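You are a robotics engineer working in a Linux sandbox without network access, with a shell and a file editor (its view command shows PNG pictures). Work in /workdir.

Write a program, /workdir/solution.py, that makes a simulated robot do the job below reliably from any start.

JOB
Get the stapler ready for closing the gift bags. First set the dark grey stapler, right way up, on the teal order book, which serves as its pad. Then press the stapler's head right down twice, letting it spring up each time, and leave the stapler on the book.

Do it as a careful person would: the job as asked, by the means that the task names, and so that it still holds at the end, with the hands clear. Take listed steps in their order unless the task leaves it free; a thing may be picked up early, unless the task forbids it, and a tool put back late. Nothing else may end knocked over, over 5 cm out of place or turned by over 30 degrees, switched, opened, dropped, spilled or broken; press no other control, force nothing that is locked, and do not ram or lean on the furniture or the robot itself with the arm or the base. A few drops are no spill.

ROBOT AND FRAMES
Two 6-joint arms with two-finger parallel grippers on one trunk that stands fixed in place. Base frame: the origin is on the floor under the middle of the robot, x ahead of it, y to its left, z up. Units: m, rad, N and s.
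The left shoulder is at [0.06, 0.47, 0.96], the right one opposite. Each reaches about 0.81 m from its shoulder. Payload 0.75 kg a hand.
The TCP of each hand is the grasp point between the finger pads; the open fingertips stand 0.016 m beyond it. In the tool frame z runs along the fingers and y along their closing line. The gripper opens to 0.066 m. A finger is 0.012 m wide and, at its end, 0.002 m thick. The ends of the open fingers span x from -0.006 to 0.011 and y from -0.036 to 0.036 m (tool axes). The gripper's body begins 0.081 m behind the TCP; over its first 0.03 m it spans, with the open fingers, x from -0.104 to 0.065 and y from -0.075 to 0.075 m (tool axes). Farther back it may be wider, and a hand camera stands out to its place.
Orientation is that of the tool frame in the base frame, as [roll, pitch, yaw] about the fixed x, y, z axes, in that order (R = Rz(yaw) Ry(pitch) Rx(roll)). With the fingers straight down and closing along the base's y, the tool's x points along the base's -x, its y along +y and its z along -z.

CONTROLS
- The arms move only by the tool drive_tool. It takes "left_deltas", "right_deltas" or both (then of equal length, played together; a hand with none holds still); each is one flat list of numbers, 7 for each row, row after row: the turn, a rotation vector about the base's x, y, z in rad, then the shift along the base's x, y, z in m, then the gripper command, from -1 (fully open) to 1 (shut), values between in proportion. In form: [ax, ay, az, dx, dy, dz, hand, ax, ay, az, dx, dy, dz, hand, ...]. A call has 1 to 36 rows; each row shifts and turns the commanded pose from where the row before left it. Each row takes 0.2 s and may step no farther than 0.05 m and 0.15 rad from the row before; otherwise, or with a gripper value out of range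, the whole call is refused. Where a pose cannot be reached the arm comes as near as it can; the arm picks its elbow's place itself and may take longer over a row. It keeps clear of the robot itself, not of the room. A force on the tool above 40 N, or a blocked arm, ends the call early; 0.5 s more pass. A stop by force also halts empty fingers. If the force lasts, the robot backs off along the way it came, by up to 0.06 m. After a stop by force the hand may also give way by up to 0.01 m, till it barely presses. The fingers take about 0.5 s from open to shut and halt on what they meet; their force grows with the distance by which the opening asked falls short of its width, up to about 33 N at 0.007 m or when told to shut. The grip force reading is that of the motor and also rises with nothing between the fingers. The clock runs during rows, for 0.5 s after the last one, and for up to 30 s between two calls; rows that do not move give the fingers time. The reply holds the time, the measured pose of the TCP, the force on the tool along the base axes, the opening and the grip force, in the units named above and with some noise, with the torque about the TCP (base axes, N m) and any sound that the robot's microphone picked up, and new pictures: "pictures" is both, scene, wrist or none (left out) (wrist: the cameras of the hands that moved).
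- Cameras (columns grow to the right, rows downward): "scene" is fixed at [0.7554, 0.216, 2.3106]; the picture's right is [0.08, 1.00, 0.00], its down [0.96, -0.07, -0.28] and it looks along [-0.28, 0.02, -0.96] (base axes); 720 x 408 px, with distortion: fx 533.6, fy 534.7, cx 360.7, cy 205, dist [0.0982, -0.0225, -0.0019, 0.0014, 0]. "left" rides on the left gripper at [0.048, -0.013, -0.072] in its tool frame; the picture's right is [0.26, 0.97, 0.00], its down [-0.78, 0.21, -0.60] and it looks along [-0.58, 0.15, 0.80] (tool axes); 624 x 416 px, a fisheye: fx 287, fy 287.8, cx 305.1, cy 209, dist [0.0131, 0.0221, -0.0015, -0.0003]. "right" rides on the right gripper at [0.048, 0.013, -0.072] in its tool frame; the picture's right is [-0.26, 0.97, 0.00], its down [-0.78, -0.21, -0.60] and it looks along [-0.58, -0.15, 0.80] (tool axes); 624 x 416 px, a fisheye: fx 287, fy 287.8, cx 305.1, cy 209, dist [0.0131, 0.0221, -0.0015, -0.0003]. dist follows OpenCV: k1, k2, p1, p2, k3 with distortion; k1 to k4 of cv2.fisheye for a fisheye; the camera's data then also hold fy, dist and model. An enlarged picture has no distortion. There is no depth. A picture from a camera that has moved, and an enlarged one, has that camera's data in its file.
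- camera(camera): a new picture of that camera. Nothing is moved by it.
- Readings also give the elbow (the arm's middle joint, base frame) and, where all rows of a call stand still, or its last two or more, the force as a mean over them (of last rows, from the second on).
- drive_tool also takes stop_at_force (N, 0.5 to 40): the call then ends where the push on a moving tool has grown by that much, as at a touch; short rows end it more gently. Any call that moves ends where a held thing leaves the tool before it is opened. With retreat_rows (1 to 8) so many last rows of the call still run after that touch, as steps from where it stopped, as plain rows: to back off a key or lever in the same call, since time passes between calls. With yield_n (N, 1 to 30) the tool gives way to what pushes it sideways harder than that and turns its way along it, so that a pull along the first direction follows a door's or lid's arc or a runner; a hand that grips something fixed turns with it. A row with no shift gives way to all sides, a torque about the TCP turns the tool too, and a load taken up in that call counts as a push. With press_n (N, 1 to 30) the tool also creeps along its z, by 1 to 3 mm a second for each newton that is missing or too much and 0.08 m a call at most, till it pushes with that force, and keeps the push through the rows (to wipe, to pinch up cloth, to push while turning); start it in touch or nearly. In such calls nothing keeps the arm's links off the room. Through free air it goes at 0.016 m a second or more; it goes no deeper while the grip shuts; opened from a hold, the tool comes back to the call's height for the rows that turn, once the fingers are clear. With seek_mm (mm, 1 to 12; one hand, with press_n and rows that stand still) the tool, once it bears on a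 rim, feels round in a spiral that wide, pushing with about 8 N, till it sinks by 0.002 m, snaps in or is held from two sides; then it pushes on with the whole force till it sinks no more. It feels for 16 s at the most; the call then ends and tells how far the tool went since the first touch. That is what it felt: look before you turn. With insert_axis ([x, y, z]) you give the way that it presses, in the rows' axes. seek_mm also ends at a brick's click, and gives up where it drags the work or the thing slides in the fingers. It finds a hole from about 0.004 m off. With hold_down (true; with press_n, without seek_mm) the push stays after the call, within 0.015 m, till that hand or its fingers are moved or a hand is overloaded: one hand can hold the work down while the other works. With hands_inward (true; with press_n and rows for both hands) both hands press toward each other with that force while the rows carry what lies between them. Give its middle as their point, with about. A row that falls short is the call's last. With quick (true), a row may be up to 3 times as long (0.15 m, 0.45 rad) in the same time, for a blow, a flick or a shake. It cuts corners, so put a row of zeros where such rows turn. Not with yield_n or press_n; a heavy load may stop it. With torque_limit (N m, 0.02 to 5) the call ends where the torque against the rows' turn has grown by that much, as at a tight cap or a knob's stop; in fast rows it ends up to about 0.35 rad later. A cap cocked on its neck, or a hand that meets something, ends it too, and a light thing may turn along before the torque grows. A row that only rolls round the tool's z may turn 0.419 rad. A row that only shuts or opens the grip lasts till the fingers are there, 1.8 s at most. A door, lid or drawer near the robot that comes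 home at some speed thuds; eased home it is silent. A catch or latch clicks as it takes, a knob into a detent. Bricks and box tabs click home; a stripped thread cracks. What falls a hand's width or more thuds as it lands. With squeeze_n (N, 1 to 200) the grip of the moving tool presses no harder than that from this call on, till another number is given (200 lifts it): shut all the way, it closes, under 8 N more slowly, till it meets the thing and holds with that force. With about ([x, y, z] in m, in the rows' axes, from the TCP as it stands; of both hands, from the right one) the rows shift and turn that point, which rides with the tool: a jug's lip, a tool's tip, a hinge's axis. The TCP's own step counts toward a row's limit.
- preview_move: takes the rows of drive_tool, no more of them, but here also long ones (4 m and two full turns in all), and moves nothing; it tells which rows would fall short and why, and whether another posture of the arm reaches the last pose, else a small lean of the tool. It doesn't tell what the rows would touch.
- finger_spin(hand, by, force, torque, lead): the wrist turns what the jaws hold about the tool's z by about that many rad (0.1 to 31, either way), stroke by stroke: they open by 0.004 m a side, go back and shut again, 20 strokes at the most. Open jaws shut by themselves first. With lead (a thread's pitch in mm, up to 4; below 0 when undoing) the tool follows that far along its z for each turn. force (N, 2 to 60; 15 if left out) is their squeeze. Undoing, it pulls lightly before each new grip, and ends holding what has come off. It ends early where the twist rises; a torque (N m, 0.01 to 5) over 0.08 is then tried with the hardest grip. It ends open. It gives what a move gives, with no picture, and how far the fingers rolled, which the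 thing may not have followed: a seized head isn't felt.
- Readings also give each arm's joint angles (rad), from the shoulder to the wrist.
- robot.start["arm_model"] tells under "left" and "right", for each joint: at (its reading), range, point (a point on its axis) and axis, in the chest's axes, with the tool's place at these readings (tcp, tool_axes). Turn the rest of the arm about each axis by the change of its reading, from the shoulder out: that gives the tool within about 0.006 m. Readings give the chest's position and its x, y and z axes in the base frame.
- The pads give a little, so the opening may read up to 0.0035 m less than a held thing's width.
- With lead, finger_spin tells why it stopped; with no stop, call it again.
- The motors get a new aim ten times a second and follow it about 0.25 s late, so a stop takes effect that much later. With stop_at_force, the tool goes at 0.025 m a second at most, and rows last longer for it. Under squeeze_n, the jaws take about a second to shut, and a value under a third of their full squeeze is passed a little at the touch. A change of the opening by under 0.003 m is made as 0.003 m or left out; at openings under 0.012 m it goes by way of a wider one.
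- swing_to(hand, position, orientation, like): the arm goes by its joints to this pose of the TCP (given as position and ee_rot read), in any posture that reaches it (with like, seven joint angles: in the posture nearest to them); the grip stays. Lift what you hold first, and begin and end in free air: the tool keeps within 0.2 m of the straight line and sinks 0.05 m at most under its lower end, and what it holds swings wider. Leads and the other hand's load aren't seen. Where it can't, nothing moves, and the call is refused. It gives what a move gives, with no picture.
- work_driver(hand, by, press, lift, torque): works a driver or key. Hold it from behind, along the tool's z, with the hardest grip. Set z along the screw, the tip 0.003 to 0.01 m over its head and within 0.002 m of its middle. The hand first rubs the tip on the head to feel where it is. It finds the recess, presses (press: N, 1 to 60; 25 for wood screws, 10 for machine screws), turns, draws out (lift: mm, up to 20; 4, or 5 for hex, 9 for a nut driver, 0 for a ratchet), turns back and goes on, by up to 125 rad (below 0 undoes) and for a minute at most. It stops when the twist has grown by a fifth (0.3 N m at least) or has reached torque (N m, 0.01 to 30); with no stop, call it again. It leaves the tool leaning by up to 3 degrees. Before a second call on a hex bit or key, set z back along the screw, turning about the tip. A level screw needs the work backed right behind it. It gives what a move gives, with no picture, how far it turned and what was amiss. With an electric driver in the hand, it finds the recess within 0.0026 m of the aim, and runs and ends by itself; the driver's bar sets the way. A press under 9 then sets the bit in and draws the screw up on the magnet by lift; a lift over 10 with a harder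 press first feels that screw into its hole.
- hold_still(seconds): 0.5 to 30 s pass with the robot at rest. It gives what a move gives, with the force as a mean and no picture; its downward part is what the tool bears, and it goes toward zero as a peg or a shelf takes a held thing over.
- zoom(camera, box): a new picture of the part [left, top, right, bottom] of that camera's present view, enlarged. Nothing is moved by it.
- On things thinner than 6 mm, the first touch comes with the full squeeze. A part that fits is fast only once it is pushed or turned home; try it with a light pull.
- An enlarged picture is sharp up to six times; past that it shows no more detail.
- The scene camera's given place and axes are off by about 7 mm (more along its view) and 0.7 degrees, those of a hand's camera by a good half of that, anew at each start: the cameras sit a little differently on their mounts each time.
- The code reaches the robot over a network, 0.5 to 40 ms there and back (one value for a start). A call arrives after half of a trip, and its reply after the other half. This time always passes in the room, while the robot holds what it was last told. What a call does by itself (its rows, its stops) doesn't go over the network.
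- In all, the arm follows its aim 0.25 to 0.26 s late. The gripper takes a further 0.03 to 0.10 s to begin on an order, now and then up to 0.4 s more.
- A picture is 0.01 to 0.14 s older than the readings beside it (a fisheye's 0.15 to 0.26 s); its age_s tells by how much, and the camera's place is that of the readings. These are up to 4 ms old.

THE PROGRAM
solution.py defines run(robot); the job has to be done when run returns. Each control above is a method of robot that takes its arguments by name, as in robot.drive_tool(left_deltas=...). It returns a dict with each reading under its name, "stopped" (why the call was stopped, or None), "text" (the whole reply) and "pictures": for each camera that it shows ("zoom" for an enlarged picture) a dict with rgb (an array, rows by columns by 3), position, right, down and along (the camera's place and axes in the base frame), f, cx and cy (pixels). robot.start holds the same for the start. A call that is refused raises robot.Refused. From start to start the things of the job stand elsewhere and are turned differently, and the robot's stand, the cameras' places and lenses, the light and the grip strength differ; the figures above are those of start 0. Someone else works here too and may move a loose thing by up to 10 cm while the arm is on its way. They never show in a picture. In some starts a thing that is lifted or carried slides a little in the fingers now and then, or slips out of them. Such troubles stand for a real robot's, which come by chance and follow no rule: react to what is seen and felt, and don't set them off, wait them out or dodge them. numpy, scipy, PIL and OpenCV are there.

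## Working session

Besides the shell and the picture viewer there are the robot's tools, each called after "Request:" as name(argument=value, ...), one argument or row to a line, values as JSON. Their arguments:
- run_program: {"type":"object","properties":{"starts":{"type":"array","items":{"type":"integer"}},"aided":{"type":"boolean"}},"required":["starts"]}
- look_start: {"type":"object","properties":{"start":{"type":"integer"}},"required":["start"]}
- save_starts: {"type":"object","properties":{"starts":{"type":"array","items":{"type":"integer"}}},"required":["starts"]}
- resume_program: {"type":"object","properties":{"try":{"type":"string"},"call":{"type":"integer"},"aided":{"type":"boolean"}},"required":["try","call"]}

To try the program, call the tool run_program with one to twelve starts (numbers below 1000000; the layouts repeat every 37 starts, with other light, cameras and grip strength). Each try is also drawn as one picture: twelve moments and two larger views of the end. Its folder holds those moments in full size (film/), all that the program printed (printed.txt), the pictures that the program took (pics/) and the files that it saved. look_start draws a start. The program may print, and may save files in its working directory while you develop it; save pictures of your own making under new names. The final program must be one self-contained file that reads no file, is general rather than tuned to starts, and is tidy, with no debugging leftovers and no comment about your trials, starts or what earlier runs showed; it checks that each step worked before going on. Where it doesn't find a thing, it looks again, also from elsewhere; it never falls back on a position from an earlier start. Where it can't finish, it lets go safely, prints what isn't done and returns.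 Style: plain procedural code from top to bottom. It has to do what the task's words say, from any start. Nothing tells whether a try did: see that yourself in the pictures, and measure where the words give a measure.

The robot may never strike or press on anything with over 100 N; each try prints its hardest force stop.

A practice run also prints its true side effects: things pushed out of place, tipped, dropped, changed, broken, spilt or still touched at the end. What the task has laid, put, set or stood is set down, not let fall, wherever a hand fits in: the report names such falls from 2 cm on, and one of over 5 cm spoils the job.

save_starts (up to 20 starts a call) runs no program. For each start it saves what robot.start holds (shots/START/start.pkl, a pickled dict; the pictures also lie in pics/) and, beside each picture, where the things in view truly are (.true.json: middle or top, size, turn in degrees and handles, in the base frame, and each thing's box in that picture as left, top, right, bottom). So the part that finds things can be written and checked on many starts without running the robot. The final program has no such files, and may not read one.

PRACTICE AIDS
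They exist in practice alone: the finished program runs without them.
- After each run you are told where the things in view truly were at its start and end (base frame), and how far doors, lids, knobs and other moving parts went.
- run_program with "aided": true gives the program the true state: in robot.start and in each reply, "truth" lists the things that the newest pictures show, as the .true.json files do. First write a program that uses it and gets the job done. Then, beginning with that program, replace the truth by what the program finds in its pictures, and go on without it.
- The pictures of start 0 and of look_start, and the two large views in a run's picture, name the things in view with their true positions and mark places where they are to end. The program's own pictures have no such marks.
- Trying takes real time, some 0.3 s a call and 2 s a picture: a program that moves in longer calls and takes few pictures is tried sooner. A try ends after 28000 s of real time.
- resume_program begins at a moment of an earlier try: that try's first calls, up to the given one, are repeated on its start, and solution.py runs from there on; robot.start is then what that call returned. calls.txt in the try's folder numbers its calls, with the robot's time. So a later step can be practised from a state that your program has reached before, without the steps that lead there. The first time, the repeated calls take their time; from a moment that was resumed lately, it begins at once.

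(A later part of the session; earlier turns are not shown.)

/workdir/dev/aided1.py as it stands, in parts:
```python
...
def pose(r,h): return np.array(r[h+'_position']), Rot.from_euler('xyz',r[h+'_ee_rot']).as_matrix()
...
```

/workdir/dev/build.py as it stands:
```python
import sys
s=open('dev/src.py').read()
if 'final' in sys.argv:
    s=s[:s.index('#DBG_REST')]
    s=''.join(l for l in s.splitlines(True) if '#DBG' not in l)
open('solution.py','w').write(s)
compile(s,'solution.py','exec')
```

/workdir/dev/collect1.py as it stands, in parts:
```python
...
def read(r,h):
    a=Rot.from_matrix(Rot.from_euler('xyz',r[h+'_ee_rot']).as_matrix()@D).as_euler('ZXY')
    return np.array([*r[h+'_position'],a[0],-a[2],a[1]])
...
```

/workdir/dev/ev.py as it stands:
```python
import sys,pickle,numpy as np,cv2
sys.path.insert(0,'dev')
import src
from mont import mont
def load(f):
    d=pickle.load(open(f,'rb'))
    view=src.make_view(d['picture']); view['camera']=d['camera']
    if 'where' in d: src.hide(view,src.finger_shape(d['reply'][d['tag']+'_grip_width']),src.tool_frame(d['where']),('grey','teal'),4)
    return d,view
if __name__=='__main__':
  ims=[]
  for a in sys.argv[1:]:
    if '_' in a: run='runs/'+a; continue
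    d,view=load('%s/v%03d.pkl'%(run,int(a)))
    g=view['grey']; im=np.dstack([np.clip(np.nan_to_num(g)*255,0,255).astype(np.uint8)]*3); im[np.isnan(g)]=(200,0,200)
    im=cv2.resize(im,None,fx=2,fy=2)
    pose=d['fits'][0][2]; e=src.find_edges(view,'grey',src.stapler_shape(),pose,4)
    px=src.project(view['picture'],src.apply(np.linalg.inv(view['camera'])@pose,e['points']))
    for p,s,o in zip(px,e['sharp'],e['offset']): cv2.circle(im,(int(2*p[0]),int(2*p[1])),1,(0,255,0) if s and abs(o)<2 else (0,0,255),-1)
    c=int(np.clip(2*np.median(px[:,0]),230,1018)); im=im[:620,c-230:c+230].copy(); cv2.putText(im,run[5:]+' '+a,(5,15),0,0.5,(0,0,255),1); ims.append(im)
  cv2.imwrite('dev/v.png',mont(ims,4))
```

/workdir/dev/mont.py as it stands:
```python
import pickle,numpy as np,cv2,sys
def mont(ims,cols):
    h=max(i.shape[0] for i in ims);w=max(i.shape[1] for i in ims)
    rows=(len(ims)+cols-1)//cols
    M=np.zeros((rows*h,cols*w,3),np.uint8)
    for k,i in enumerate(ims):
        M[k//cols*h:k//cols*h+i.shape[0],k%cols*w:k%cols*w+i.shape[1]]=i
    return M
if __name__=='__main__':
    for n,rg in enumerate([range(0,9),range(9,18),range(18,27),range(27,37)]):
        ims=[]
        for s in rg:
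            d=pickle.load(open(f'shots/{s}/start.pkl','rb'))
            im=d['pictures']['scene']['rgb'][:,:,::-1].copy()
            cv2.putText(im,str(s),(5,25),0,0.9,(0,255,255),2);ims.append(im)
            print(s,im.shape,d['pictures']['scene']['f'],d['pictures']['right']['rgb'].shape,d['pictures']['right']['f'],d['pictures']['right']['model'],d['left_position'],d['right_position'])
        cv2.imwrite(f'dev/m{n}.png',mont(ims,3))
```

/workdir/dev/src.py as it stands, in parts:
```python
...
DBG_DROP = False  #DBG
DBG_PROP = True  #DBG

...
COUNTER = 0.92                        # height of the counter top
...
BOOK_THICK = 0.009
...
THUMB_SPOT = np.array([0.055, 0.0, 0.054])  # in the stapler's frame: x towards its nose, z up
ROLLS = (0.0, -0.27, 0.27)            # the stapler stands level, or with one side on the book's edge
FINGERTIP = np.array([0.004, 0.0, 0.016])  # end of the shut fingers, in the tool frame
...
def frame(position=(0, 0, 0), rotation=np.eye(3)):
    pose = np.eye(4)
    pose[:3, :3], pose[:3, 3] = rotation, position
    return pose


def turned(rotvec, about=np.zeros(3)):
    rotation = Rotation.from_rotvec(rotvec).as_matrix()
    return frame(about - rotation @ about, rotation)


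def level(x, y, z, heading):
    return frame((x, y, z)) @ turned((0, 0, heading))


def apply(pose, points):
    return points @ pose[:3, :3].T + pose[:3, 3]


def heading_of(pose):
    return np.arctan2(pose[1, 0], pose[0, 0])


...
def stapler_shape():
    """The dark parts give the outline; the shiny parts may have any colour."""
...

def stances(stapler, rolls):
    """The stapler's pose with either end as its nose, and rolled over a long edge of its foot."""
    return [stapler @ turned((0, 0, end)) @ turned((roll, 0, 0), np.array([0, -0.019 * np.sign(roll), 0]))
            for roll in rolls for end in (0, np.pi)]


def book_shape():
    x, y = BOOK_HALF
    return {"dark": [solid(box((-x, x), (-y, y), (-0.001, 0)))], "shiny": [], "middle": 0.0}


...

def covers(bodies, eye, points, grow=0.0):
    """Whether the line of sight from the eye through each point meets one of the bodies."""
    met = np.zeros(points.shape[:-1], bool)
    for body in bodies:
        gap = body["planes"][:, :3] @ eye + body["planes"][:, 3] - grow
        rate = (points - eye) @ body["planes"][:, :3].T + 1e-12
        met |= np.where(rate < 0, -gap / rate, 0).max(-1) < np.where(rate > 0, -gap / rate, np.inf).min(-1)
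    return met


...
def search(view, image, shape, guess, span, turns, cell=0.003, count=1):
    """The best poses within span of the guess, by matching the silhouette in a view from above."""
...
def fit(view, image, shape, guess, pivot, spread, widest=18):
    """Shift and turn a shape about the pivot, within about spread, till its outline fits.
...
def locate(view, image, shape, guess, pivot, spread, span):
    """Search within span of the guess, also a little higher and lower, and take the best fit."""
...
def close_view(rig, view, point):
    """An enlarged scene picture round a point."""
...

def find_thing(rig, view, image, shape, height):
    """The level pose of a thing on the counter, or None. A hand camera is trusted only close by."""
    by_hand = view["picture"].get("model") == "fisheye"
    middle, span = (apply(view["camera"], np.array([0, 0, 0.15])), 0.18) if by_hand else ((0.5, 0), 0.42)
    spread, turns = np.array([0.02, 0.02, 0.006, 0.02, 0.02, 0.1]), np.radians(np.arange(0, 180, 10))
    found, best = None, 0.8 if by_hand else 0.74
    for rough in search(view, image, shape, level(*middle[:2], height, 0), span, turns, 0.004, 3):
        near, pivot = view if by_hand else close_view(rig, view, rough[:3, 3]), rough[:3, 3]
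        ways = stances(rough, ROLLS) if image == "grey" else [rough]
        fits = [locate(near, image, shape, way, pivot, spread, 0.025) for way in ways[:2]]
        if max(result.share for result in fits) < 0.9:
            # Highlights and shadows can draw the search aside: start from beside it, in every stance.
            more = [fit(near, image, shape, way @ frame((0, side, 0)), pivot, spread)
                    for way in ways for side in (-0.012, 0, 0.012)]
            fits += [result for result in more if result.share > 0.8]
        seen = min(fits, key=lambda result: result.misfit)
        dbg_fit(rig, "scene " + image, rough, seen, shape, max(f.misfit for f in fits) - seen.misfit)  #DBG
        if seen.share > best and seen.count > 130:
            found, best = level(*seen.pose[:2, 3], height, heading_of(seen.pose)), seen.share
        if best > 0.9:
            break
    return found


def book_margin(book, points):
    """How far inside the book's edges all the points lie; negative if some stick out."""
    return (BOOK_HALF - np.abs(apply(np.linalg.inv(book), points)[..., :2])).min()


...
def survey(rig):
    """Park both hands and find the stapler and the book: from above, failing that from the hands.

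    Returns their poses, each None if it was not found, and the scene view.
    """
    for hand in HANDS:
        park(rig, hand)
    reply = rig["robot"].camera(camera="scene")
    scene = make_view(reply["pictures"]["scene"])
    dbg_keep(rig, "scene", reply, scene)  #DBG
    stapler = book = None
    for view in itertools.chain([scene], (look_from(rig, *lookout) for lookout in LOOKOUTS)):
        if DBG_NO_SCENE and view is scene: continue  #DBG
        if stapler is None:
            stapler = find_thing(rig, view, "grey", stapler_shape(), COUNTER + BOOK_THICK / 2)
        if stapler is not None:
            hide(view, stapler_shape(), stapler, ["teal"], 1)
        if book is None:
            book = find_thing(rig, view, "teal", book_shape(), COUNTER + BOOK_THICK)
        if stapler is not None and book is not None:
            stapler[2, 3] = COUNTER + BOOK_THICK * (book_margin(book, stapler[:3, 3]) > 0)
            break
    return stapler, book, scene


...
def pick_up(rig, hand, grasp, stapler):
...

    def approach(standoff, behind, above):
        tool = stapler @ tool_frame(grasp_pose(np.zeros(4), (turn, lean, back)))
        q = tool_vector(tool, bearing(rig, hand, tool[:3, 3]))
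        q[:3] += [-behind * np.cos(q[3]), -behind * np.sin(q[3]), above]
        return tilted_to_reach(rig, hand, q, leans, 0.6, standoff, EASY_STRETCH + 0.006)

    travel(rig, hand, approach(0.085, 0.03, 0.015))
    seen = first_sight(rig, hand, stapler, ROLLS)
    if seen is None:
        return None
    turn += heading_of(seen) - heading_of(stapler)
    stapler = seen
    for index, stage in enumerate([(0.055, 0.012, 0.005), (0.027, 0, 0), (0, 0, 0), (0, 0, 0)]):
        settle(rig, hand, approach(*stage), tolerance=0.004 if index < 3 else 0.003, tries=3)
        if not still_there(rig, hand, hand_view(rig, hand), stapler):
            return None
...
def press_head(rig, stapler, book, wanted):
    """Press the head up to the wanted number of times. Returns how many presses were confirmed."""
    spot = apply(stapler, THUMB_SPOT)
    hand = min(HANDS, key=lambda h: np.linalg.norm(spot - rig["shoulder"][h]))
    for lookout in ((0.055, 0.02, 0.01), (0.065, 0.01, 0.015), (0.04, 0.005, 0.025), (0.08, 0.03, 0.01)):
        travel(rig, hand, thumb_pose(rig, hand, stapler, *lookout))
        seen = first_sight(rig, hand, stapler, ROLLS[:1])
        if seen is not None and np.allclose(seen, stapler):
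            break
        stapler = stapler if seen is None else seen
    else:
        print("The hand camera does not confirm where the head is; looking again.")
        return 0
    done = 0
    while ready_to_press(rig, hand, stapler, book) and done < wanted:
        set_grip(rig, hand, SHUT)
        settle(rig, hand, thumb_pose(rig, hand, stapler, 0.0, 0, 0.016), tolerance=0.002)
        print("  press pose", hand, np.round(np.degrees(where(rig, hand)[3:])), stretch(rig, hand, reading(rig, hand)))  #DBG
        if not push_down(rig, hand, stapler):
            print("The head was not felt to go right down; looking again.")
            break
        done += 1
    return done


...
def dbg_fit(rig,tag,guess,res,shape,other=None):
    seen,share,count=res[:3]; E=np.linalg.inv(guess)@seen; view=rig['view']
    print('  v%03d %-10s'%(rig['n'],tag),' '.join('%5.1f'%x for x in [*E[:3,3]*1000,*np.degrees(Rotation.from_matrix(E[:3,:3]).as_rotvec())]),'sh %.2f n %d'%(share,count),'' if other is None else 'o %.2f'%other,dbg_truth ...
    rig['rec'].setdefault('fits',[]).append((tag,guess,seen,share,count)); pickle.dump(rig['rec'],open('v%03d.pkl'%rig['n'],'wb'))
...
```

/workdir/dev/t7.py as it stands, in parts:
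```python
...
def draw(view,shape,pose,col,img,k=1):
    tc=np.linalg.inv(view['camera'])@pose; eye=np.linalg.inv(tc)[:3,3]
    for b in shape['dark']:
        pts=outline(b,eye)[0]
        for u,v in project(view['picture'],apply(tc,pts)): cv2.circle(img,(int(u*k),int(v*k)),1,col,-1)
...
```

```bash
cd /workdir; for f in runs/029_*/log.txt; do echo "== $f"; grep -E "survey margin|scene grey|  v... first|could not|!!|grasp err" $f | sed -E 's/\(\[[0-9., -]+\], ([-0-9.]+), ([0-9]+), ([0-9.]+)\).*/tilt \2/' | cut -c1-120 | awk '/!! prop/{p=1} p' | head -16; done 2>&1 | grep -E "==|tilt [1-9]|could not|first|!! [0-9]|scene grey.*sh 0\.[0-8]" | cut -c1-110
```

```text
== runs/029_start200/log.txt
  v024 first      -11.3  -7.0 -15.4   4.3  -4.1   1.1 sh 0.99 n 191 o 0.26 
  v042 first        1.6 -15.9   5.6   4.2  -2.1   2.0 sh 0.96 n 197 o 0.46 
  v055 first       -2.3 -15.1  -2.3   5.1   0.8   1.6 sh 1.00 n 211 o 0.29 
== runs/029_start203/log.txt
  v019 first        2.2   2.6  -1.6   1.4   1.1   0.1 sh 1.00 n 217 o 0.19 
survey margin -27.3 tilt 17
  v040 first        5.5   4.6   0.3   3.1   1.9   0.8 sh 0.99 n 239 o 0.30 
  v053 first        5.1   1.1  -2.7   2.5   0.2   0.3 sh 1.00 n 201 o 0.28 
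== runs/029_start206/log.txt
  v027 first        0.5  -1.5   1.7   3.5  -0.2  -1.6 sh 1.00 n 230 o 0.27 
The stapler could not be taken where it had been seen; looking again.
  v032 first       -0.5  -6.5   6.0   3.3  -1.3  -2.0 sh 1.00 n 241 o 0.35 
survey margin -35.1 tilt 18
  v053 first        5.5  -1.2   3.1   4.3  -3.2   0.3 sh 0.96 n 239 o 0.44 
  v066 first        1.9   1.8   0.4   5.5   0.1  -1.0 sh 0.97 n 197 o 0.60 
== runs/029_start209/log.txt
  v021 first       -6.9   1.3   0.2  -0.9  -0.9  -0.9 sh 1.00 n 205 o 0.19 
survey margin -31.2 tilt 18
  v038 first       -4.0  -5.2  -1.1  -4.5  -0.5  -1.5 sh 0.97 n 229 o 0.44 
  v052 first       -3.2  -4.3   2.0   0.4  -2.3  -0.6 sh 0.84 n 169 o 0.70 
== runs/029_start212/log.txt
  v004 first        1.7  -2.7 -11.6   2.8   2.5   0.1 sh 1.00 n 255 o 0.44 
survey margin -37.2 tilt 17
  v023 first        9.1  -6.5  -1.4  -4.3   0.1  -0.8 sh 0.98 n 247 o 0.35 
  v037 first        7.6  -0.5  -1.6  -2.7   1.0  -0.7 sh 0.91 n 205 o 0.56 
  !! 178.2 ['stopped in row 1 (right hand): the force on the tool passed its limit at 48 N (the readings are f
== runs/029_start215/log.txt
  v021 first        8.0 -14.5   1.0   1.0  -0.2  -6.7 sh 1.00 n 219 o 0.17 
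survey margin -31.0 tilt 17
  v042 first       10.9 -10.0   4.8   0.2  -3.0  -6.6 sh 0.97 n 237 o 0.33 
  v055 first       13.4   4.2   4.2   1.5  -1.8  -6.2 sh 0.98 n 156 o 0.48 
== runs/029_start218/log.txt
  v019 first       -3.6  -1.1   4.6   2.9  -0.0  -0.9 sh 1.00 n 203 o 0.29 
survey margin -37.5 tilt 16
  v034 first        3.7   2.5   6.5   0.9   1.0  -1.6 sh 0.98 n 234 o 0.38 
  v047 first       10.8   0.6  -8.3   2.1  -3.3  -0.1 sh 0.94 n 217 o 0.43 
== runs/029_start221/log.txt
  v018 first       10.7   6.4  -2.8  -0.4  -1.5  -0.7 sh 0.99 n 190 o 0.20 
The stapler could not be taken where it had been seen; looking again.
  v023 first        9.0   6.4  -1.8  -1.5   2.0   2.2 sh 1.00 n 232 o 0.28 
  v038 first       10.0   6.0  -3.9  -0.4  -1.2  -0.5 sh 0.99 n 185 o 0.21 
survey margin -25.0 tilt 14
  v057 first       15.5  12.2  -0.4  -0.3  -1.7  -1.4 sh 0.94 n 213 o 0.44 
== runs/029_start224/log.txt
  v024 first        0.8   8.9   2.5   1.0  -0.6   0.7 sh 1.00 n 219 o 0.19 
survey margin -44.5 tilt 18
  v042 first       -8.6   3.9   0.5  -1.8   0.6   1.5 sh 0.96 n 237 o 0.43 
  v055 first       -6.6   5.6  -1.1  -2.3   2.1   1.5 sh 0.99 n 226 o 0.42 
== runs/029_start227/log.txt
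  v029 first        6.6   4.5 -12.7  -1.2  -4.1   0.4 sh 0.99 n 196 o 0.27 
survey margin -33.9 tilt 17
  v046 first        3.9   3.8 -12.7   3.0  -3.6   1.4 sh 0.99 n 224 o 0.37 
  v059 first        3.0   6.2 -10.9  -1.1  -4.6  -0.3 sh 0.95 n 222 o 0.51 
== runs/029_start230/log.txt
  v004 first        6.8 -19.6  -1.9  -2.1  -0.7  -0.2 sh 1.00 n 211 o 0.18 
  v019 first       -2.8  -1.8   9.7   1.3  -3.2  -1.9 sh 0.96 n 204 o 0.54 
  v033 first       -8.4  -0.2   6.1  -1.0   0.2  -1.7 sh 1.00 n 211 o 0.33 
== runs/029_start233/log.txt
  v019 first        5.7   6.7  -9.9   3.1  -4.0   4.8 sh 1.00 n 211 o 0.27 
The stapler could not be taken where it had been seen; looking again.
  v024 first        5.9  -6.8   8.5  -2.6  -2.8   0.5 sh 1.00 n 220 o 0.19 
  v038 first        4.8   3.8 -11.0   3.1  -3.9   5.1 sh 1.00 n 213 o 0.27 
  v053 scene grey   0.7   7.3 -12.0  -0.3  -1.4  -0.5 sh 0.57 n 134 o 0.01 
  v054 scene grey  10.8   4.3   2.4  -0.2   0.0  -0.2 sh 0.47 n 107 o 0.03 
  v055 scene grey  -2.6  -1.5  15.7   0.0 -27.0 173.7 sh 0.81 n 199 o 0.62 
survey margin -31.0 tilt 17
```

```bash
cd /workdir; grep -v "push \|lower h\| held " runs/029_start233/log.txt | sed -n '18,200p' | cut -c1-175
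```

```text
  plan relay 0.87 ('left', (0, np.float64(0.17453292519943295), 0)) [0.38       0.05       0.92       4.45058959]
  !! prop [ 0.52667439 -0.06840166]
     way 0 doubt 0.27 misfit 0.27 share 1.00
     way 1 doubt 1.52 misfit 1.10 share 0.86
  v019 first        5.7   6.7  -9.9   3.1  -4.0   4.8 sh 1.00 n 211 o 0.27 
  v020 again       -2.6   0.3   2.3   0.2   0.4   0.9 sh 0.10 n 18  
The stapler could not be taken where it had been seen; looking again.
  v022 scene grey   5.0  12.2   5.9  -1.0   0.2 -164.1 sh 1.00 n 224 o 0.83 
  v023 scene teal   0.2   0.1  18.6   0.4  -0.6  -4.2 sh 1.00 n 390 o 0.00 
survey margin -150.2 ([0.374, 0.145, 0.937], -14.0, 0, 0.92) -0.0 ([0.473, -0.044], -24.0) 75.4
  plan direct 1.61 ('right', (3.141592653589793, np.float64(0.7155849933176751), 0.012)) 5106
  plan relay 0.96 ('left', (0, np.float64(0.17453292519943295), 0)) [0.38       0.05       0.92       4.45058959]
     way 0 doubt 0.19 misfit 0.19 share 1.00
     way 1 doubt 1.06 misfit 1.06 share 0.80
  v024 first        5.9  -6.8   8.5  -2.6  -2.8   0.5 sh 1.00 n 220 o 0.19 
  v025 again       -1.2   1.2   0.5  -0.0  -0.3   0.3 sh 0.99 n 195  
  v026 again       -1.1   0.6  -0.2  -0.2  -0.2   0.4 sh 0.99 n 198  
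  v027 again       -0.3   0.7   0.3   0.1  -0.0   0.2 sh 1.00 n 204  
  grasp err [-0.6  2.1 -1.6 -0.2 -0.1 -0.3] [-104.   10.   -0.] 0.474
  placed ([0.381, 0.046, 0.938], -14.0, 1, 0.92) -0.0 ([0.473, -0.044], -24.0) 0.0282
  v036 scene grey   0.1   0.9  10.8   0.2  -1.0 176.1 sh 1.00 n 222 o 0.64 
  v037 scene teal   0.2   0.1  18.7   0.3  -0.6  -4.2 sh 1.00 n 390 o 0.00 
survey margin -103.6 ([0.381, 0.047, 0.937], -14.0, 0, 0.92) -0.0 ([0.473, -0.044], -24.0) 124.5
  plan direct 0.35 ('right', (3.141592653589793, np.float64(0.6108652381980153), 0)) 5096
  plan relay 0.87 ('left', (0, np.float64(0.17453292519943295), 0)) [0.38       0.05       0.92       4.45058959]
  !! prop [ 0.52667184 -0.06840295]
     way 0 doubt 0.27 misfit 0.27 share 1.00
     way 1 doubt 2.02 misfit 1.26 share 0.77
  v038 first        4.8   3.8 -11.0   3.1  -3.9   5.1 sh 1.00 n 213 o 0.27 
  v039 again        2.2  -2.6   0.5   0.2  -0.2   0.2 sh 0.99 n 162  
  v040 again        1.5  -0.3   1.0   0.2   0.0   0.1 sh 0.97 n 154  
  v041 again       -0.4  -0.9   0.3   0.1   0.6   0.2 sh 0.97 n 129  
  grasp err [-0.3 -1.3 -1.1 -0.2 -0.9  0.2] [76. 34.  0.] 0.535
  placed ([0.531, -0.069, 0.947], -24.0, 0, 0.929) -0.0 ([0.473, -0.044], -24.0) 0.0282
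  v053 scene grey   0.7   7.3 -12.0  -0.3  -1.4  -0.5 sh 0.57 n 134 o 0.01 
  v054 scene grey  10.8   4.3   2.4  -0.2   0.0  -0.2 sh 0.47 n 107 o 0.03 
  v055 scene grey  -2.6  -1.5  15.7   0.0 -27.0 173.7 sh 0.81 n 199 o 0.62 
  v056 scene teal   1.7  -3.5  17.6   0.4  -0.0  -4.2 sh 0.74 n 290 o 0.00 
  v057 scene teal -49.3  -9.8  17.4   0.4   0.1   5.8 sh 0.74 n 291 o 0.00 
  v058 scene teal  -3.9   3.7  -7.8  -0.0  -0.2  -4.2 sh 0.36 n 141 o 0.00 
survey margin -31.0 ([0.534, -0.073, 0.942], -24.0, 17, 0.92) -0.0 ([0.473, -0.044], -24.0) 182.3
  plan direct 0.35 ('right', (3.141592653589793, np.float64(0.6108652381980153), 0)) 5106
  plan relay 1.40 ('right', (3.141592653589793, np.float64(0.6108652381980153), 0)) [0.38       0.05       0.92       4.45058959]
     way 0 doubt 1.44 misfit 1.19 share 0.72
     way 1 doubt 1.39 misfit 1.39 share 0.65
     way 2 doubt 1.12 misfit 1.12 share 0.77
     way 3 doubt 2.03 misfit 2.01 share 0.48
     way 4 doubt 1.73 misfit 1.73 share 0.54
     way 5 doubt 1.35 misfit 1.35 share 0.63
  v059 first        5.6   1.2  -5.8   3.0  -2.5   4.4 sh 0.77 n 183 o 1.12 
The stapler could not be taken where it had been seen; looking again.
  v061 scene grey   1.7   6.1  -6.7  -0.0   0.2 179.8 sh 0.54 n 123 o 0.02 
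  v062 scene grey  10.8   4.3   2.2  -0.1   0.0  -0.2 sh 0.47 n 107 o 0.02 
  v063 scene grey  -2.6  -1.5  15.7   0.1 -27.0 173.7 sh 0.80 n 197 o 0.61 
  v064 scene teal   1.7  -3.5  17.5   0.4  -0.0  -4.2 sh 0.75 n 292 o 0.00 
  v065 scene teal -49.3  -9.8  17.3   0.4   0.1   5.8 sh 0.74 n 291 o 0.00 
  v066 scene teal  -4.2   3.2  -4.8   0.1  -0.2  -4.2 sh 0.35 n 139 o 0.00 
survey margin -31.0 ([0.534, -0.073, 0.942], -24.0, 17, 0.92) -0.0 ([0.473, -0.044], -24.0) 206.4
  plan direct 0.71 ('right', (3.141592653589793, np.float64(0.6108652381980153), 0.012)) 5104
  plan relay 1.76 ('right', (3.141592653589793, np.float64(0.6108652381980153), 0.012)) [0.38       0.05       0.92       4.45058959]
     way 0 doubt 1.48 misfit 1.26 share 0.74
     way 1 doubt 1.40 misfit 1.36 share 0.66
     way 2 doubt 1.17 misfit 1.17 share 0.75
     way 3 doubt 2.09 misfit 2.00 share 0.49
     way 4 doubt 1.66 misfit 1.66 share 0.53
     way 5 doubt 1.32 misfit 1.32 share 0.64
  v067 first        7.0  -0.1  -5.5   3.0  -2.6   4.4 sh 0.75 n 180 o 1.17 
The stapler could not be taken where it had been seen; looking again.
  v069 scene grey   1.5   5.9  -5.8  -0.2   0.0 179.8 sh 0.54 n 122 o 0.00 
  v070 scene grey  10.8   4.3   2.3  -0.1   0.0  -0.2 sh 0.47 n 107 o 0.02 
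  v071 scene grey  -2.6  -1.4  16.1   0.1 -27.0 173.8 sh 0.81 n 199 o 0.65 
  v072 scene teal   1.6  -3.5  17.5   0.4  -0.1  -4.2 sh 0.75 n 292 o 0.00 
  v073 scene teal -49.3  -9.8  17.4   0.4   0.2   5.8 sh 0.74 n 290 o 0.00 
  v074 scene teal  -4.2   3.2  -4.7   0.1  -0.2  -4.2 sh 0.35 n 139 o 0.00 
survey margin -31.0 ([0.534, -0.073, 0.942], -24.0, 17, 0.92) -0.0 ([0.473, -0.044], -24.0) 229.8
  plan direct 0.74 ('right', (3.141592653589793, np.float64(0.4886921905584123), 0)) 5106
  plan relay 1.80 ('right', (3.141592653589793, np.float64(0.6108652381980153), 0)) [0.38       0.05       0.92       4.45058959]
     way 0 doubt 1.38 misfit 1.18 share 0.79
     way 1 doubt 1.38 misfit 1.38 share 0.67
     way 2 doubt 1.10 misfit 1.10 share 0.78
     way 3 doubt 2.20 misfit 2.03 share 0.50
     way 4 doubt 1.45 misfit 1.45 share 0.63
     way 5 doubt 1.35 misfit 1.35 share 0.65
  v075 first        6.7   3.5  -1.7   3.4  -1.5   4.1 sh 0.78 n 184 o 1.10 
  v076 again       -3.1  -0.9  -3.5  -0.8  -0.1  -0.2 sh 0.67 n 117  
  v077 again       -4.8  -1.6  -4.7  -2.0  -1.5   0.1 sh 0.72 n 118  
  v078 again        5.1  -1.4   0.7   0.5  -1.8   2.1 sh 0.71 n 90  
  grasp err [ 2.7  3.4 -2.7 -2.3 -0.1  0.3] [64. 33. 14.] 0.582
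  !! 260.4 ['stopped in row 1 (right hand): the force on the tool passed its limit at 40 N (the readings are from after the stop); the commanded pose is now the measured one']
  !! 262.8 ['stopped in row 1 (right hand): the force on the tool passed its limit at 40 N (the readings are from after the stop); the commanded pose is now the measured one']
  !! 267.2 ['stopped in row 1 (right hand): the force on the tool passed its limit at 40 N (the readings are from after the stop); the commanded pose is now the measured one']
  placed ([0.473, -0.043, 0.947], -24.0, 0, 0.929) -0.0 ([0.473, -0.044], -24.0) 0.0282
  v088 scene grey   3.5  -0.4  20.8   0.6  -0.4 176.6 sh 1.00 n 209 o 0.65 
  v089 scene teal   0.3   0.4  17.8   0.3  -0.4  -4.1 sh 1.00 n 390 o 0.00 
survey margin 17.8 ([0.471, -0.045, 0.946], -23.0, 0, 0.929) -0.0 ([0.473, -0.044], -24.0) 296.9
     way 0 doubt 0.50 misfit 0.50 share 0.97
     way 1 doubt 1.52 misfit 1.25 share 0.74
  v090 first        7.0   6.4  -8.6   2.5  -5.4   4.2 sh 0.97 n 229 o 0.50 
  v091 again        1.6  -3.4  -1.6  -0.2   0.1   0.7 sh 0.98 n 197  
  v091 book 17      1.3   3.4  -2.8  -0.8  -0.9   0.6 sh 1.00 n 221  
  press pose right [ 67.  29. -11.] 0.5019316977480094
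  pressed sunk 17.1 give 0.03 went True touch 12.3
  v092 again       -4.8   3.1   0.4   0.1   0.1   0.2 sh 0.99 n 211  
  v092 book 16      1.6   0.1  -1.0  -0.6  -1.1  -0.1 sh 1.00 n 228  
  press pose right [ 67.  26. -10.] 0.5214130747385225
  !! 346.7 ['stopped in row 1 (right hand): the force on the tool passed its limit at 44 N (the readings are from after the stop); the commanded pose is now the measured one']
  pressed sunk 15.4 give 0.11 went True touch 15.1
  v093 again       -9.7   7.3   0.5   0.2  -0.2  -0.1 sh 0.95 n 218  
  v093 book 20     -1.8   2.6  -1.9  -0.6  -0.7  -0.3 sh 1.00 n 216  
  v095 scene grey   1.0  -0.6  21.3   0.6  -0.3 176.8 sh 1.00 n 204 o 0.59 
  v096 scene teal   0.6   0.2  17.7   0.4  -0.5  -4.0 sh 1.00 n 390 o 0.00 
survey margin 7.1 ([0.486, -0.036, 0.946], -23.0, 0, 0.929) -0.0 ([0.473, -0.044], -24.0) 358.4
Done: the stapler stands on the book and its head was pressed twice.
```

```bash
cd /workdir; cat dev/fv.py; grep -n "^25[0-9]\|^26[0-9]" runs/029_start233/moves.txt | cut -c1-170; grep "push " runs/029_start233/log.txt | tail -26 | cut -c1-190
```

```text
import sys,pickle,numpy as np,cv2
sys.path.insert(0,'dev')
import src
from ev import load
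from mont import mont
ims=[]
for a in sys.argv[1:]:
    if '_' in a: run='runs/'+a; continue
    d,view=load('%s/v%03d.pkl'%(run,int(a))); g0=d['fits'][0][1]
    T=[t for t in d['truth'] if t['name']=='dark grey stapler'][0]
    if abs(src.wrap(src.heading_of(g0)-np.radians(T['yaw']-90)))>1.6: g0=g0@src.turned((0,0,np.pi))
    for e in (0,np.pi):
        r=src.locate(view,'grey',src.stapler_shape(),g0@src.turned((0,0,e)),d['where'][:3],np.array([0.02,0.02,0.012,0.06,0.06,0.08]),0.045); pose=r.pose
        g=view['grey']; im=np.dstack([np.clip(np.nan_to_num(g)*255,0,255).astype(np.uint8)]*3); im[np.isnan(g)]=(200,0,200)
        im=cv2.resize(im,None,fx=2.5,fy=2.5,interpolation=cv2.INTER_CUBIC)
        E=src.find_edges(view,'grey',src.stapler_shape(),pose,4)
        px=src.project(view['picture'],src.apply(np.linalg.inv(view['camera'])@pose,E['points']))
        for p,s,o in zip(px,E['sharp'],E['offset']): cv2.circle(im,(int(2.5*p[0]+.75),int(2.5*p[1]+.75)),1,(0,255,0) if s and abs(o)<2 else (0,0,255),-1)
        c=int(np.clip(2.5*np.median(px[:,0]),220,1340)); r0=int(np.clip(2.5*px[:,1].mean()-300,0,440)); im=im[r0:r0+560,c-220:c+220].copy()
        cv2.putText(im,'%s %s m%.2f t%.0f z%.0f'%(run[5:],a,r.misfit,np.degrees(np.arccos(pose[2,2])),1e3*(pose[2,3]-g0[2,3])),(5,15),0,0.5,(0,0,255),1); ims.append(im)
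cv2.imwrite('dev/v.png',mont(ims,4))
102:250.8 right cmd [ 0.537 -0.118  1.004  1.223  0.488  0.185] err [-4.3 -3.6  3.1  0.2 -0.1  1.5] F [-27.3, -12.5, -8.0] w 0.066 str 0.579
103:252.8 right cmd [ 0.54  -0.092  0.975  1.223  0.507  0.184] err [-4.3 -7.5  2.7  0.3 -0.6  1.6] F [-21.7, -13.7, -3.9] w 0.066 str 0.581
104:254.8 right cmd [ 0.542 -0.068  0.949  1.225  0.529  0.183] err [-4.6 -7.1  0.5  0.2 -0.7  1.6] F [-23.5, -15.0, -3.0] w 0.066 str 0.582
105:257.7 right cmd [ 0.542 -0.068  0.949  1.225  0.529  0.183] err [-4.4 -5.8  0.6  0.3 -0.3  1.7] F [-22.3, -12.8, 0.6] w 0.0282 str 0.582
106:258.6 right cmd [ 0.538 -0.07   0.978  1.225  0.529  0.183] err [-2.1 -3.7 -8.4  0.1 -0.7  2.2] F [-25.8, -15.8, -10.2] w 0.0282 str 0.588
107:259.3 right cmd [ 0.535 -0.072  0.988  1.229  0.535  0.175] err [ -0.9  -3.1 -15.7   0.3  -1.5   2.6] F [18.9, 11.0, 2.4] w 0.0282 str 0.588
108:260.4 right cmd [ 0.534 -0.073  0.995  1.226  0.549  0.168] err [  0.2  -3.5 -27.6  -0.2  -2.8   3.1] F [-12.2, -8.1, -5.7] w 0.0282 str 0.587
109:262.8 right cmd [ 0.526 -0.072  0.979  1.227  0.505  0.189] err [  1.7  -0.6 -22.2  -0.1  -1.5   1.6] F [-22.2, -13.7, -7.8] w 0.0282 str 0.584
110:265.1 right cmd [ 0.524 -0.075  0.978  1.225  0.478  0.218] err [  0.7   0.  -16.7  -0.4  -1.4   0.9] F [3.4, 2.0, -5.7] w 0.0282 str 0.586
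111:266.0 right cmd [ 0.523 -0.076  0.994  1.232  0.501  0.201] err [  1.7   1.  -26.4  -0.7  -2.3   1.6] F [-2.9, -2.0, -11.6] w 0.0282 str 0.588
112:267.2 right cmd [ 0.522 -0.077  1.004  1.239  0.517  0.188] err [  4.1   1.6 -20.6  -0.8  -1.9   0.9] F [-14.3, -8.8, -5.7] w 0.0282 str 0.588
113:269.4 right cmd [ 0.508 -0.064  0.978  1.236  0.499  0.121] err [  1.8  -0.7 -18.2  -0.3  -1.4   1.4] F [29.3, 19.5, 1.6] w 0.0282 str 0.570
    push [-0.3 -0.1 -1.7  0.   0.1 -0.1] step [-0. -0. -7.] [15.0, 15.2, 4.3] 
    push [ 0.1  0.2 -4.8 -0.   0.5 -0.3] step [ 0.2  0.1 -7. ] [14.3, 12.1, 4.6] 
    push [ -1.3  -0.3 -11.7  -0.2   0.6  -0.4] step [-0.1 -0.1 -7. ] [14.8, 13.1, 6.6] 
    push [ -0.5   0.5 -11.8  -0.3   1.3  -0.8] step [ 0.8  0.2 -7. ] [11.9, 12.0, 9.0] 
    push [ -0.1   1.3 -12.3  -0.6   2.1  -1.2] step [ 0.3 -0.3 -7. ] [10.7, 11.8, 12.8] 
    push [ -0.1   1.  -14.3  -0.7   2.7  -1.5] step [ 0.1 -0.8 -7. ] [10.2, 9.9, 14.0] 
    push [ -0.3   1.  -16.   -0.8   3.2  -1.7] step [-0.  -0.8 -7. ] [8.1, 9.9, 17.7] 
    push [ -0.3   0.5 -18.   -0.9   3.8  -1.9] step [-0. -1. -7.] [6.9, 9.4, 19.7] 
    push [ -0.4   0.2 -19.8  -1.    4.4  -2.1] step [-0.1 -1.  -7. ] [5.5, 8.1, 21.2] 
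    push [  0.2   0.7 -22.3  -1.    4.9  -2.4] step [-0.2 -1.  -7. ] [4.7, 8.0, 24.7] 
    push [  0.5   0.6 -25.   -1.1   5.4  -2.6] step [-0.6 -1.6 -7. ] [6.8, 9.3, 27.0] 
    push [  0.3   0.3 -27.7  -1.4   6.1  -2.9] step [-1.  -1.9 -7. ] [8.2, 11.1, 29.9] ([0.475, -0.042, 0.946], -23.0, 0, 0.929) 7.0 ([0.473, -0.044], -24.0)
    push [  0.6   0.4 -29.3  -1.4   6.5  -3.1] step [-0.  -0.  -5.1] [6.1, 9.3, 33.1] ([0.476, -0.041, 0.946], -23.0, 0, 0.929) 8.0 ([0.473, -0.044], -24.0)
    push [  0.9   0.6 -29.4  -1.5   6.9  -3.3] step [-0.  -0.  -3.1] [8.1, 11.1, 34.5] ([0.476, -0.041, 0.946], -23.0, 0, 0.929) 8.0 ([0.473, -0.044], -24.0)
    push [-0.9  0.8 -5.4 -0.   0.1 -0.1] step [-0. -0. -7.] [3.3, 1.3, 8.0] 
    push [ -1.    0.6 -12.2   0.    0.1  -0.1] step [ 0.5 -0.5 -7. ] [2.6, 3.1, 7.4] 
    push [  0.4   1.3 -15.1   0.    0.7  -0.3] step [ 0.6 -0.4 -7. ] [8.6, 9.4, 15.4] 
    push [  0.9   1.6 -17.6  -0.1   1.3  -0.5] step [-0.2 -0.8 -7. ] [9.1, 10.5, 18.6] 
    push [  0.6   1.1 -19.7  -0.2   2.   -0.8] step [-0.7 -1.3 -7. ] [9.7, 11.3, 21.0] 
    push [  0.4   0.8 -21.7  -0.3   2.5  -1.2] step [-0.6 -1.2 -7. ] [6.5, 8.9, 24.3] 
    push [  0.1   0.3 -24.3  -0.4   3.1  -1.5] step [-0.6 -1.3 -7. ] [8.8, 11.2, 26.8] 
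    push [  0.3   0.  -26.6  -0.6   3.6  -1.7] step [-0.5 -1.3 -7. ] [8.9, 9.3, 28.0] ([0.479, -0.039, 0.946], -23.0, 0, 0.929) 6.3 ([0.473, -0.044], -24.0)
    push [  1.1   0.7 -28.8  -0.6   4.   -2. ] step [-0. -0. -7.] [8.8, 7.9, 31.6] ([0.48, -0.039, 0.946], -23.0, 0, 0.929) 7.2 ([0.473, -0.044], -24.0)
    push [  1.3   1.3 -30.1  -0.8   4.3  -2.2] step [-0.  -0.  -4.3] [6.9, 8.7, 32.5] ([0.481, -0.038, 0.946], -23.0, 0, 0.929) 7.7 ([0.473, -0.044], -24.0)
    push [  1.7   1.4 -30.5  -0.8   4.7  -2.3] step [-0.  -0.  -3.7] [9.0, 9.9, 35.8] ([0.481, -0.038, 0.946], -23.0, 0, 0.929) 8.0 ([0.473, -0.044], -24.0)
```

```bash
cd /workdir; cat dev/ev.py | head -20; cat > dev/t9.py <<'E'
import sys,pickle; sys.path.insert(0,'dev')
from t7 import *
from ev import load
from mont import mont
ims=[]
run='runs/'+sys.argv[1]
for a in sys.argv[2:]:
    d,view=load('%s/v%03d.pkl'%(run,int(a))); img=view['picture']['rgb'][:,:,::-1].copy()
    for tag,g,seen,sh,n in d['fits']: draw(view,book_shape() if 'teal' in tag else stapler_shape(),seen,(0,0,255),img)
    ims.append(cv2.resize(img,(720,int(img.shape[0]*720/img.shape[1]))))
h=max(i.shape[0] for i in ims); ims=[cv2.copyMakeBorder(i,0,h-i.shape[0],0,0,0) for i in ims]
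cv2.imwrite('dev/v.png',mont(ims,2))
E
python3 dev/t9.py 029_start233 53 55 59 75
```

```text
import sys,pickle,numpy as np,cv2
sys.path.insert(0,'dev')
import src
from mont import mont
def load(f):
    d=pickle.load(open(f,'rb'))
    view=src.make_view(d['picture']); view['camera']=d['camera']
    if 'where' in d: src.hide(view,src.finger_shape(d['reply'][d['tag']+'_grip_width']),src.tool_frame(d['where']),('grey','teal'),4)
    return d,view
if __name__=='__main__':
  ims=[]
  for a in sys.argv[1:]:
    if '_' in a: run='runs/'+a; continue
    d,view=load('%s/v%03d.pkl'%(run,int(a)))
    g=view['grey']; im=np.dstack([np.clip(np.nan_to_num(g)*255,0,255).astype(np.uint8)]*3); im[np.isnan(g)]=(200,0,200)
    im=cv2.resize(im,None,fx=2,fy=2)
    pose=d['fits'][0][2]; e=src.find_edges(view,'grey',src.stapler_shape(),pose,4)
    px=src.project(view['picture'],src.apply(np.linalg.inv(view['camera'])@pose,e['points']))
    for p,s,o in zip(px,e['sharp'],e['offset']): cv2.circle(im,(int(2*p[0]),int(2*p[1])),1,(0,255,0) if s and abs(o)<2 else (0,0,255),-1)
    c=int(np.clip(2*np.median(px[:,0]),230,1018)); im=im[:620,c-230:c+230].copy(); cv2.putText(im,run[5:]+' '+a,(5,15),0,0.5,(0,0,255),1); ims.append(im)
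```

View /workdir/dev/v.png

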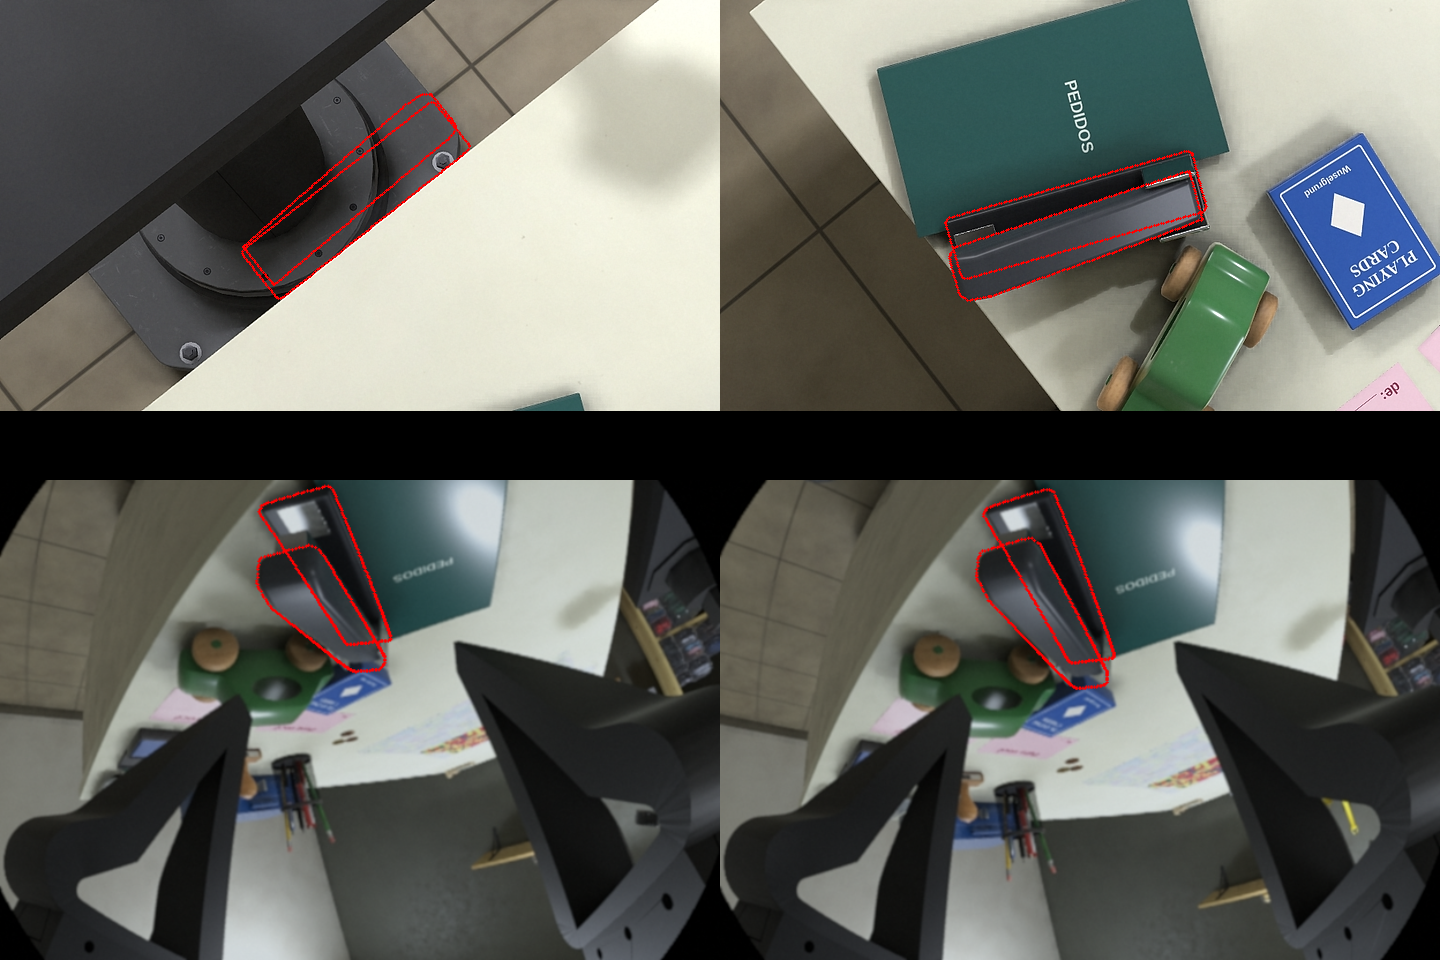

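```bash
cd /workdir; python3 - <<'E'
s=open('/workdir/dev/src.py').read()
s=s.replace('DBG_PROP = True','DBG_PROP = False')
old=s[s.index('def find_thing('):s.index('def book_margin(')]
new='''def find_thing(rig, view, image, shape, height, rolls, enough):
    """The level pose of a thing on the counter, or None. A hand camera is trusted only close by."""
    by_hand = view["picture"].get("model") == "fisheye"
    middle, span = (apply(view["camera"], np.array([0, 0, 0.15])), 0.18) if by_hand else ((0.5, 0), 0.42)
    spread, turns = np.array([0.02, 0.02, 0.006, 0.02, 0.02, 0.1]), np.radians(np.arange(0, 180, 10))
    found, best = None, 0.8 if by_hand else enough
    for rough in search(view, image, shape, level(*middle[:2], height, 0), span, turns, 0.004, 3):
        pivot, ways = rough[:3, 3], stances(rough, rolls)
        near = view if by_hand else close_view(rig, view, pivot)
        fits = [locate(near, image, shape, way, pivot, spread, 0.025) for way in ways[:2]]
        if max(result.share for result in fits) < 0.9:
            # Highlights and shadows can draw the search aside: start from beside it too, in every stance.
            more = [fit(near, image, shape, way @ frame((0, side, 0)), pivot, spread)
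                    for way in ways for side in (-0.012, 0, 0.012)]
            fits += [result for result in more if result.share > 0.78]
        seen = min(fits, key=lambda result: result.misfit)
        dbg_fit(rig, "scene " + image, rough, seen, shape, max(f.misfit for f in fits) - seen.misfit)  #DBG
        if seen.share > best and seen.count > 130:
            found, best = level(*seen.pose[:2, 3], height, heading_of(seen.pose)), seen.share
        if best > 0.9:
            break
    return found


'''
s=s.replace(old,new)
s=s.replace('COUNTER + BOOK_THICK / 2)','COUNTER + BOOK_THICK / 2, STAPLER_ROLLS, 0.72)').replace('book_shape(), COUNTER + BOOK_THICK)','book_shape(), COUNTER + BOOK_THICK, [0], 0.62)')
s=s.replace('ROLLS = (0.0, -0.27, 0.27)            # the stapler stands level, or with one side on the book\'s edge','STAPLER_ROLLS = (0, -0.27, 0.27)      # it stands level, or with one side on the book\'s edge')
s=s.replace('stapler, ROLLS)','stapler, STAPLER_ROLLS)').replace('stapler, ROLLS[:1])','stapler, [0])')
old=s[s.index('def stances('):s.index('def book_shape(')]
s=s.replace(old,'')
s=s.replace('''def covers(''','''def stances(pose, rolls):
    """The pose with either end in front, for each roll over a long edge of the stapler's foot."""
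    return [pose @ turned((0, 0, end)) @ turned((roll, 0, 0), np.array([0, -0.019 * np.sign(roll), 0]))
            for roll in rolls for end in (0, np.pi)]


def covers(''')
open('/workdir/dev/src.py','w').write(s)
E
python3 dev/build.py final; python3 -m pyflakes solution.py 2>&1 | head; awk 'length>115' solution.py; wc -l solution.py; diff runs/026_start1000/solution.py solution.py; md5sum solution.py
```

```text
python3.13: No module named pyflakes
908 solution.py
22a23
> STAPLER_ROLLS = (0, -0.27, 0.27)      # it stands level, or with one side on the book's edge
127a129,134
> def stances(pose, rolls):
>     """The pose with either end in front, for each roll over a long edge of the stapler's foot."""
>     return [pose @ turned((0, 0, end)) @ turned((roll, 0, 0), np.array([0, -0.019 * np.sign(roll), 0]))
>             for roll in rolls for end in (0, np.pi)]
> 
> 
353,358d359
< def facing(rig, hand, point, heading):
<     """The same heading, counted from the arm's own direction so that the wrist never winds up."""
<     outward = bearing(rig, hand, point)
<     return outward + wrap(heading - outward)
< 
< 
490,491c491,492
< def first_sight(rig, hand, stapler):
<     """Find the stapler from the hand, with either end as its nose. Returns its pose, or None."""
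---
> def first_sight(rig, hand, stapler, rolls):
>     """Find the stapler from the hand, in whichever stance it has. Returns its pose, or None."""
493,498c494,503
<     ways = [stapler, stapler @ turned((0, 0, np.pi))]
<     fits = [locate(view, "grey", stapler_shape(), way, where(rig, hand)[:3], spread, 0.045) for way in ways]
<     # A standing stapler looks tilted only by the few degrees that the hand's readings are off.
<     doubts = [seen.misfit + 3.3 * max(np.arccos(min(seen.pose[2, 2], 1)) - 0.14, 0) for seen in fits]
<     best = int(doubts[1] < doubts[0] - 0.05)
<     if fits[best].misfit > 1.1 or fits[best].count < 100:
---
>     stance, best, least = None, None, np.inf
>     for index, way in enumerate(stances(stapler, rolls)):
>         if index == 2 and least < 0.75:
>             break
>         seen = locate(view, "grey", stapler_shape(), way, where(rig, hand)[:3], spread, 0.045)
>         # The right stance looks tilted only by the few degrees that the hand's readings are off.
>         doubt = seen.misfit + 3.3 * max(np.arccos(min(seen.pose[:3, 2] @ way[:3, 2], 1)) - 0.14, 0)
>         if doubt < least - 0.05:
>             stance, best, least = way, seen, doubt
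>     if best.misfit > 1.1 or best.count < 100:
500,501c505,506
<     correct_hand(rig, hand, ways[best], fits[best].pose)
<     return ways[best]
---
>     correct_hand(rig, hand, stance, best.pose)
>     return stance
529c534
< def find_thing(rig, view, image, shape, height, ends):
---
> def find_thing(rig, view, image, shape, height, rolls, enough):
534c539
<     found, best = None, 0.8 if by_hand else 0.66
---
>     found, best = None, 0.8 if by_hand else enough
536,538c541,548
<         near = view if by_hand else close_view(rig, view, rough[:3, 3])
<         fits = [locate(near, image, shape, rough @ turned((0, 0, end)), rough[:3, 3], spread, 0.025)
<                 for end in ends]
---
>         pivot, ways = rough[:3, 3], stances(rough, rolls)
>         near = view if by_hand else close_view(rig, view, pivot)
>         fits = [locate(near, image, shape, way, pivot, spread, 0.025) for way in ways[:2]]
>         if max(result.share for result in fits) < 0.9:
>             # Highlights and shadows can draw the search aside: start from beside it too, in every stance.
>             more = [fit(near, image, shape, way @ frame((0, side, 0)), pivot, spread)
>                     for way in ways for side in (-0.012, 0, 0.012)]
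>             fits += [result for result in more if result.share > 0.78]
574c584
<             stapler = find_thing(rig, view, "grey", stapler_shape(), COUNTER + BOOK_THICK / 2, [0, np.pi])
---
>             stapler = find_thing(rig, view, "grey", stapler_shape(), COUNTER + BOOK_THICK / 2, STAPLER_ROLLS, 0.72)
578c588
<             book = find_thing(rig, view, "teal", book_shape(), COUNTER + BOOK_THICK, [0])
---
>             book = find_thing(rig, view, "teal", book_shape(), COUNTER + BOOK_THICK, [0], 0.62)
679,680c689,690
<         q = grasp_pose(np.array([*stapler[:3, 3], heading_of(stapler)]), (turn, lean, back))
<         q[3] = facing(rig, hand, q, q[3])
---
>         tool = stapler @ tool_frame(grasp_pose(np.zeros(4), (turn, lean, back)))
>         q = tool_vector(tool, bearing(rig, hand, tool[:3, 3]))
685c695
<     seen = first_sight(rig, hand, stapler)
---
>     seen = first_sight(rig, hand, stapler, STAPLER_ROLLS)
849,850c859,860
<         seen = first_sight(rig, hand, stapler)
<         if seen is stapler:
---
>         seen = first_sight(rig, hand, stapler, [0])
>         if seen is not None and np.allclose(seen, stapler):
9af8bfdd598066678235cbca151e7d44  solution.py
```

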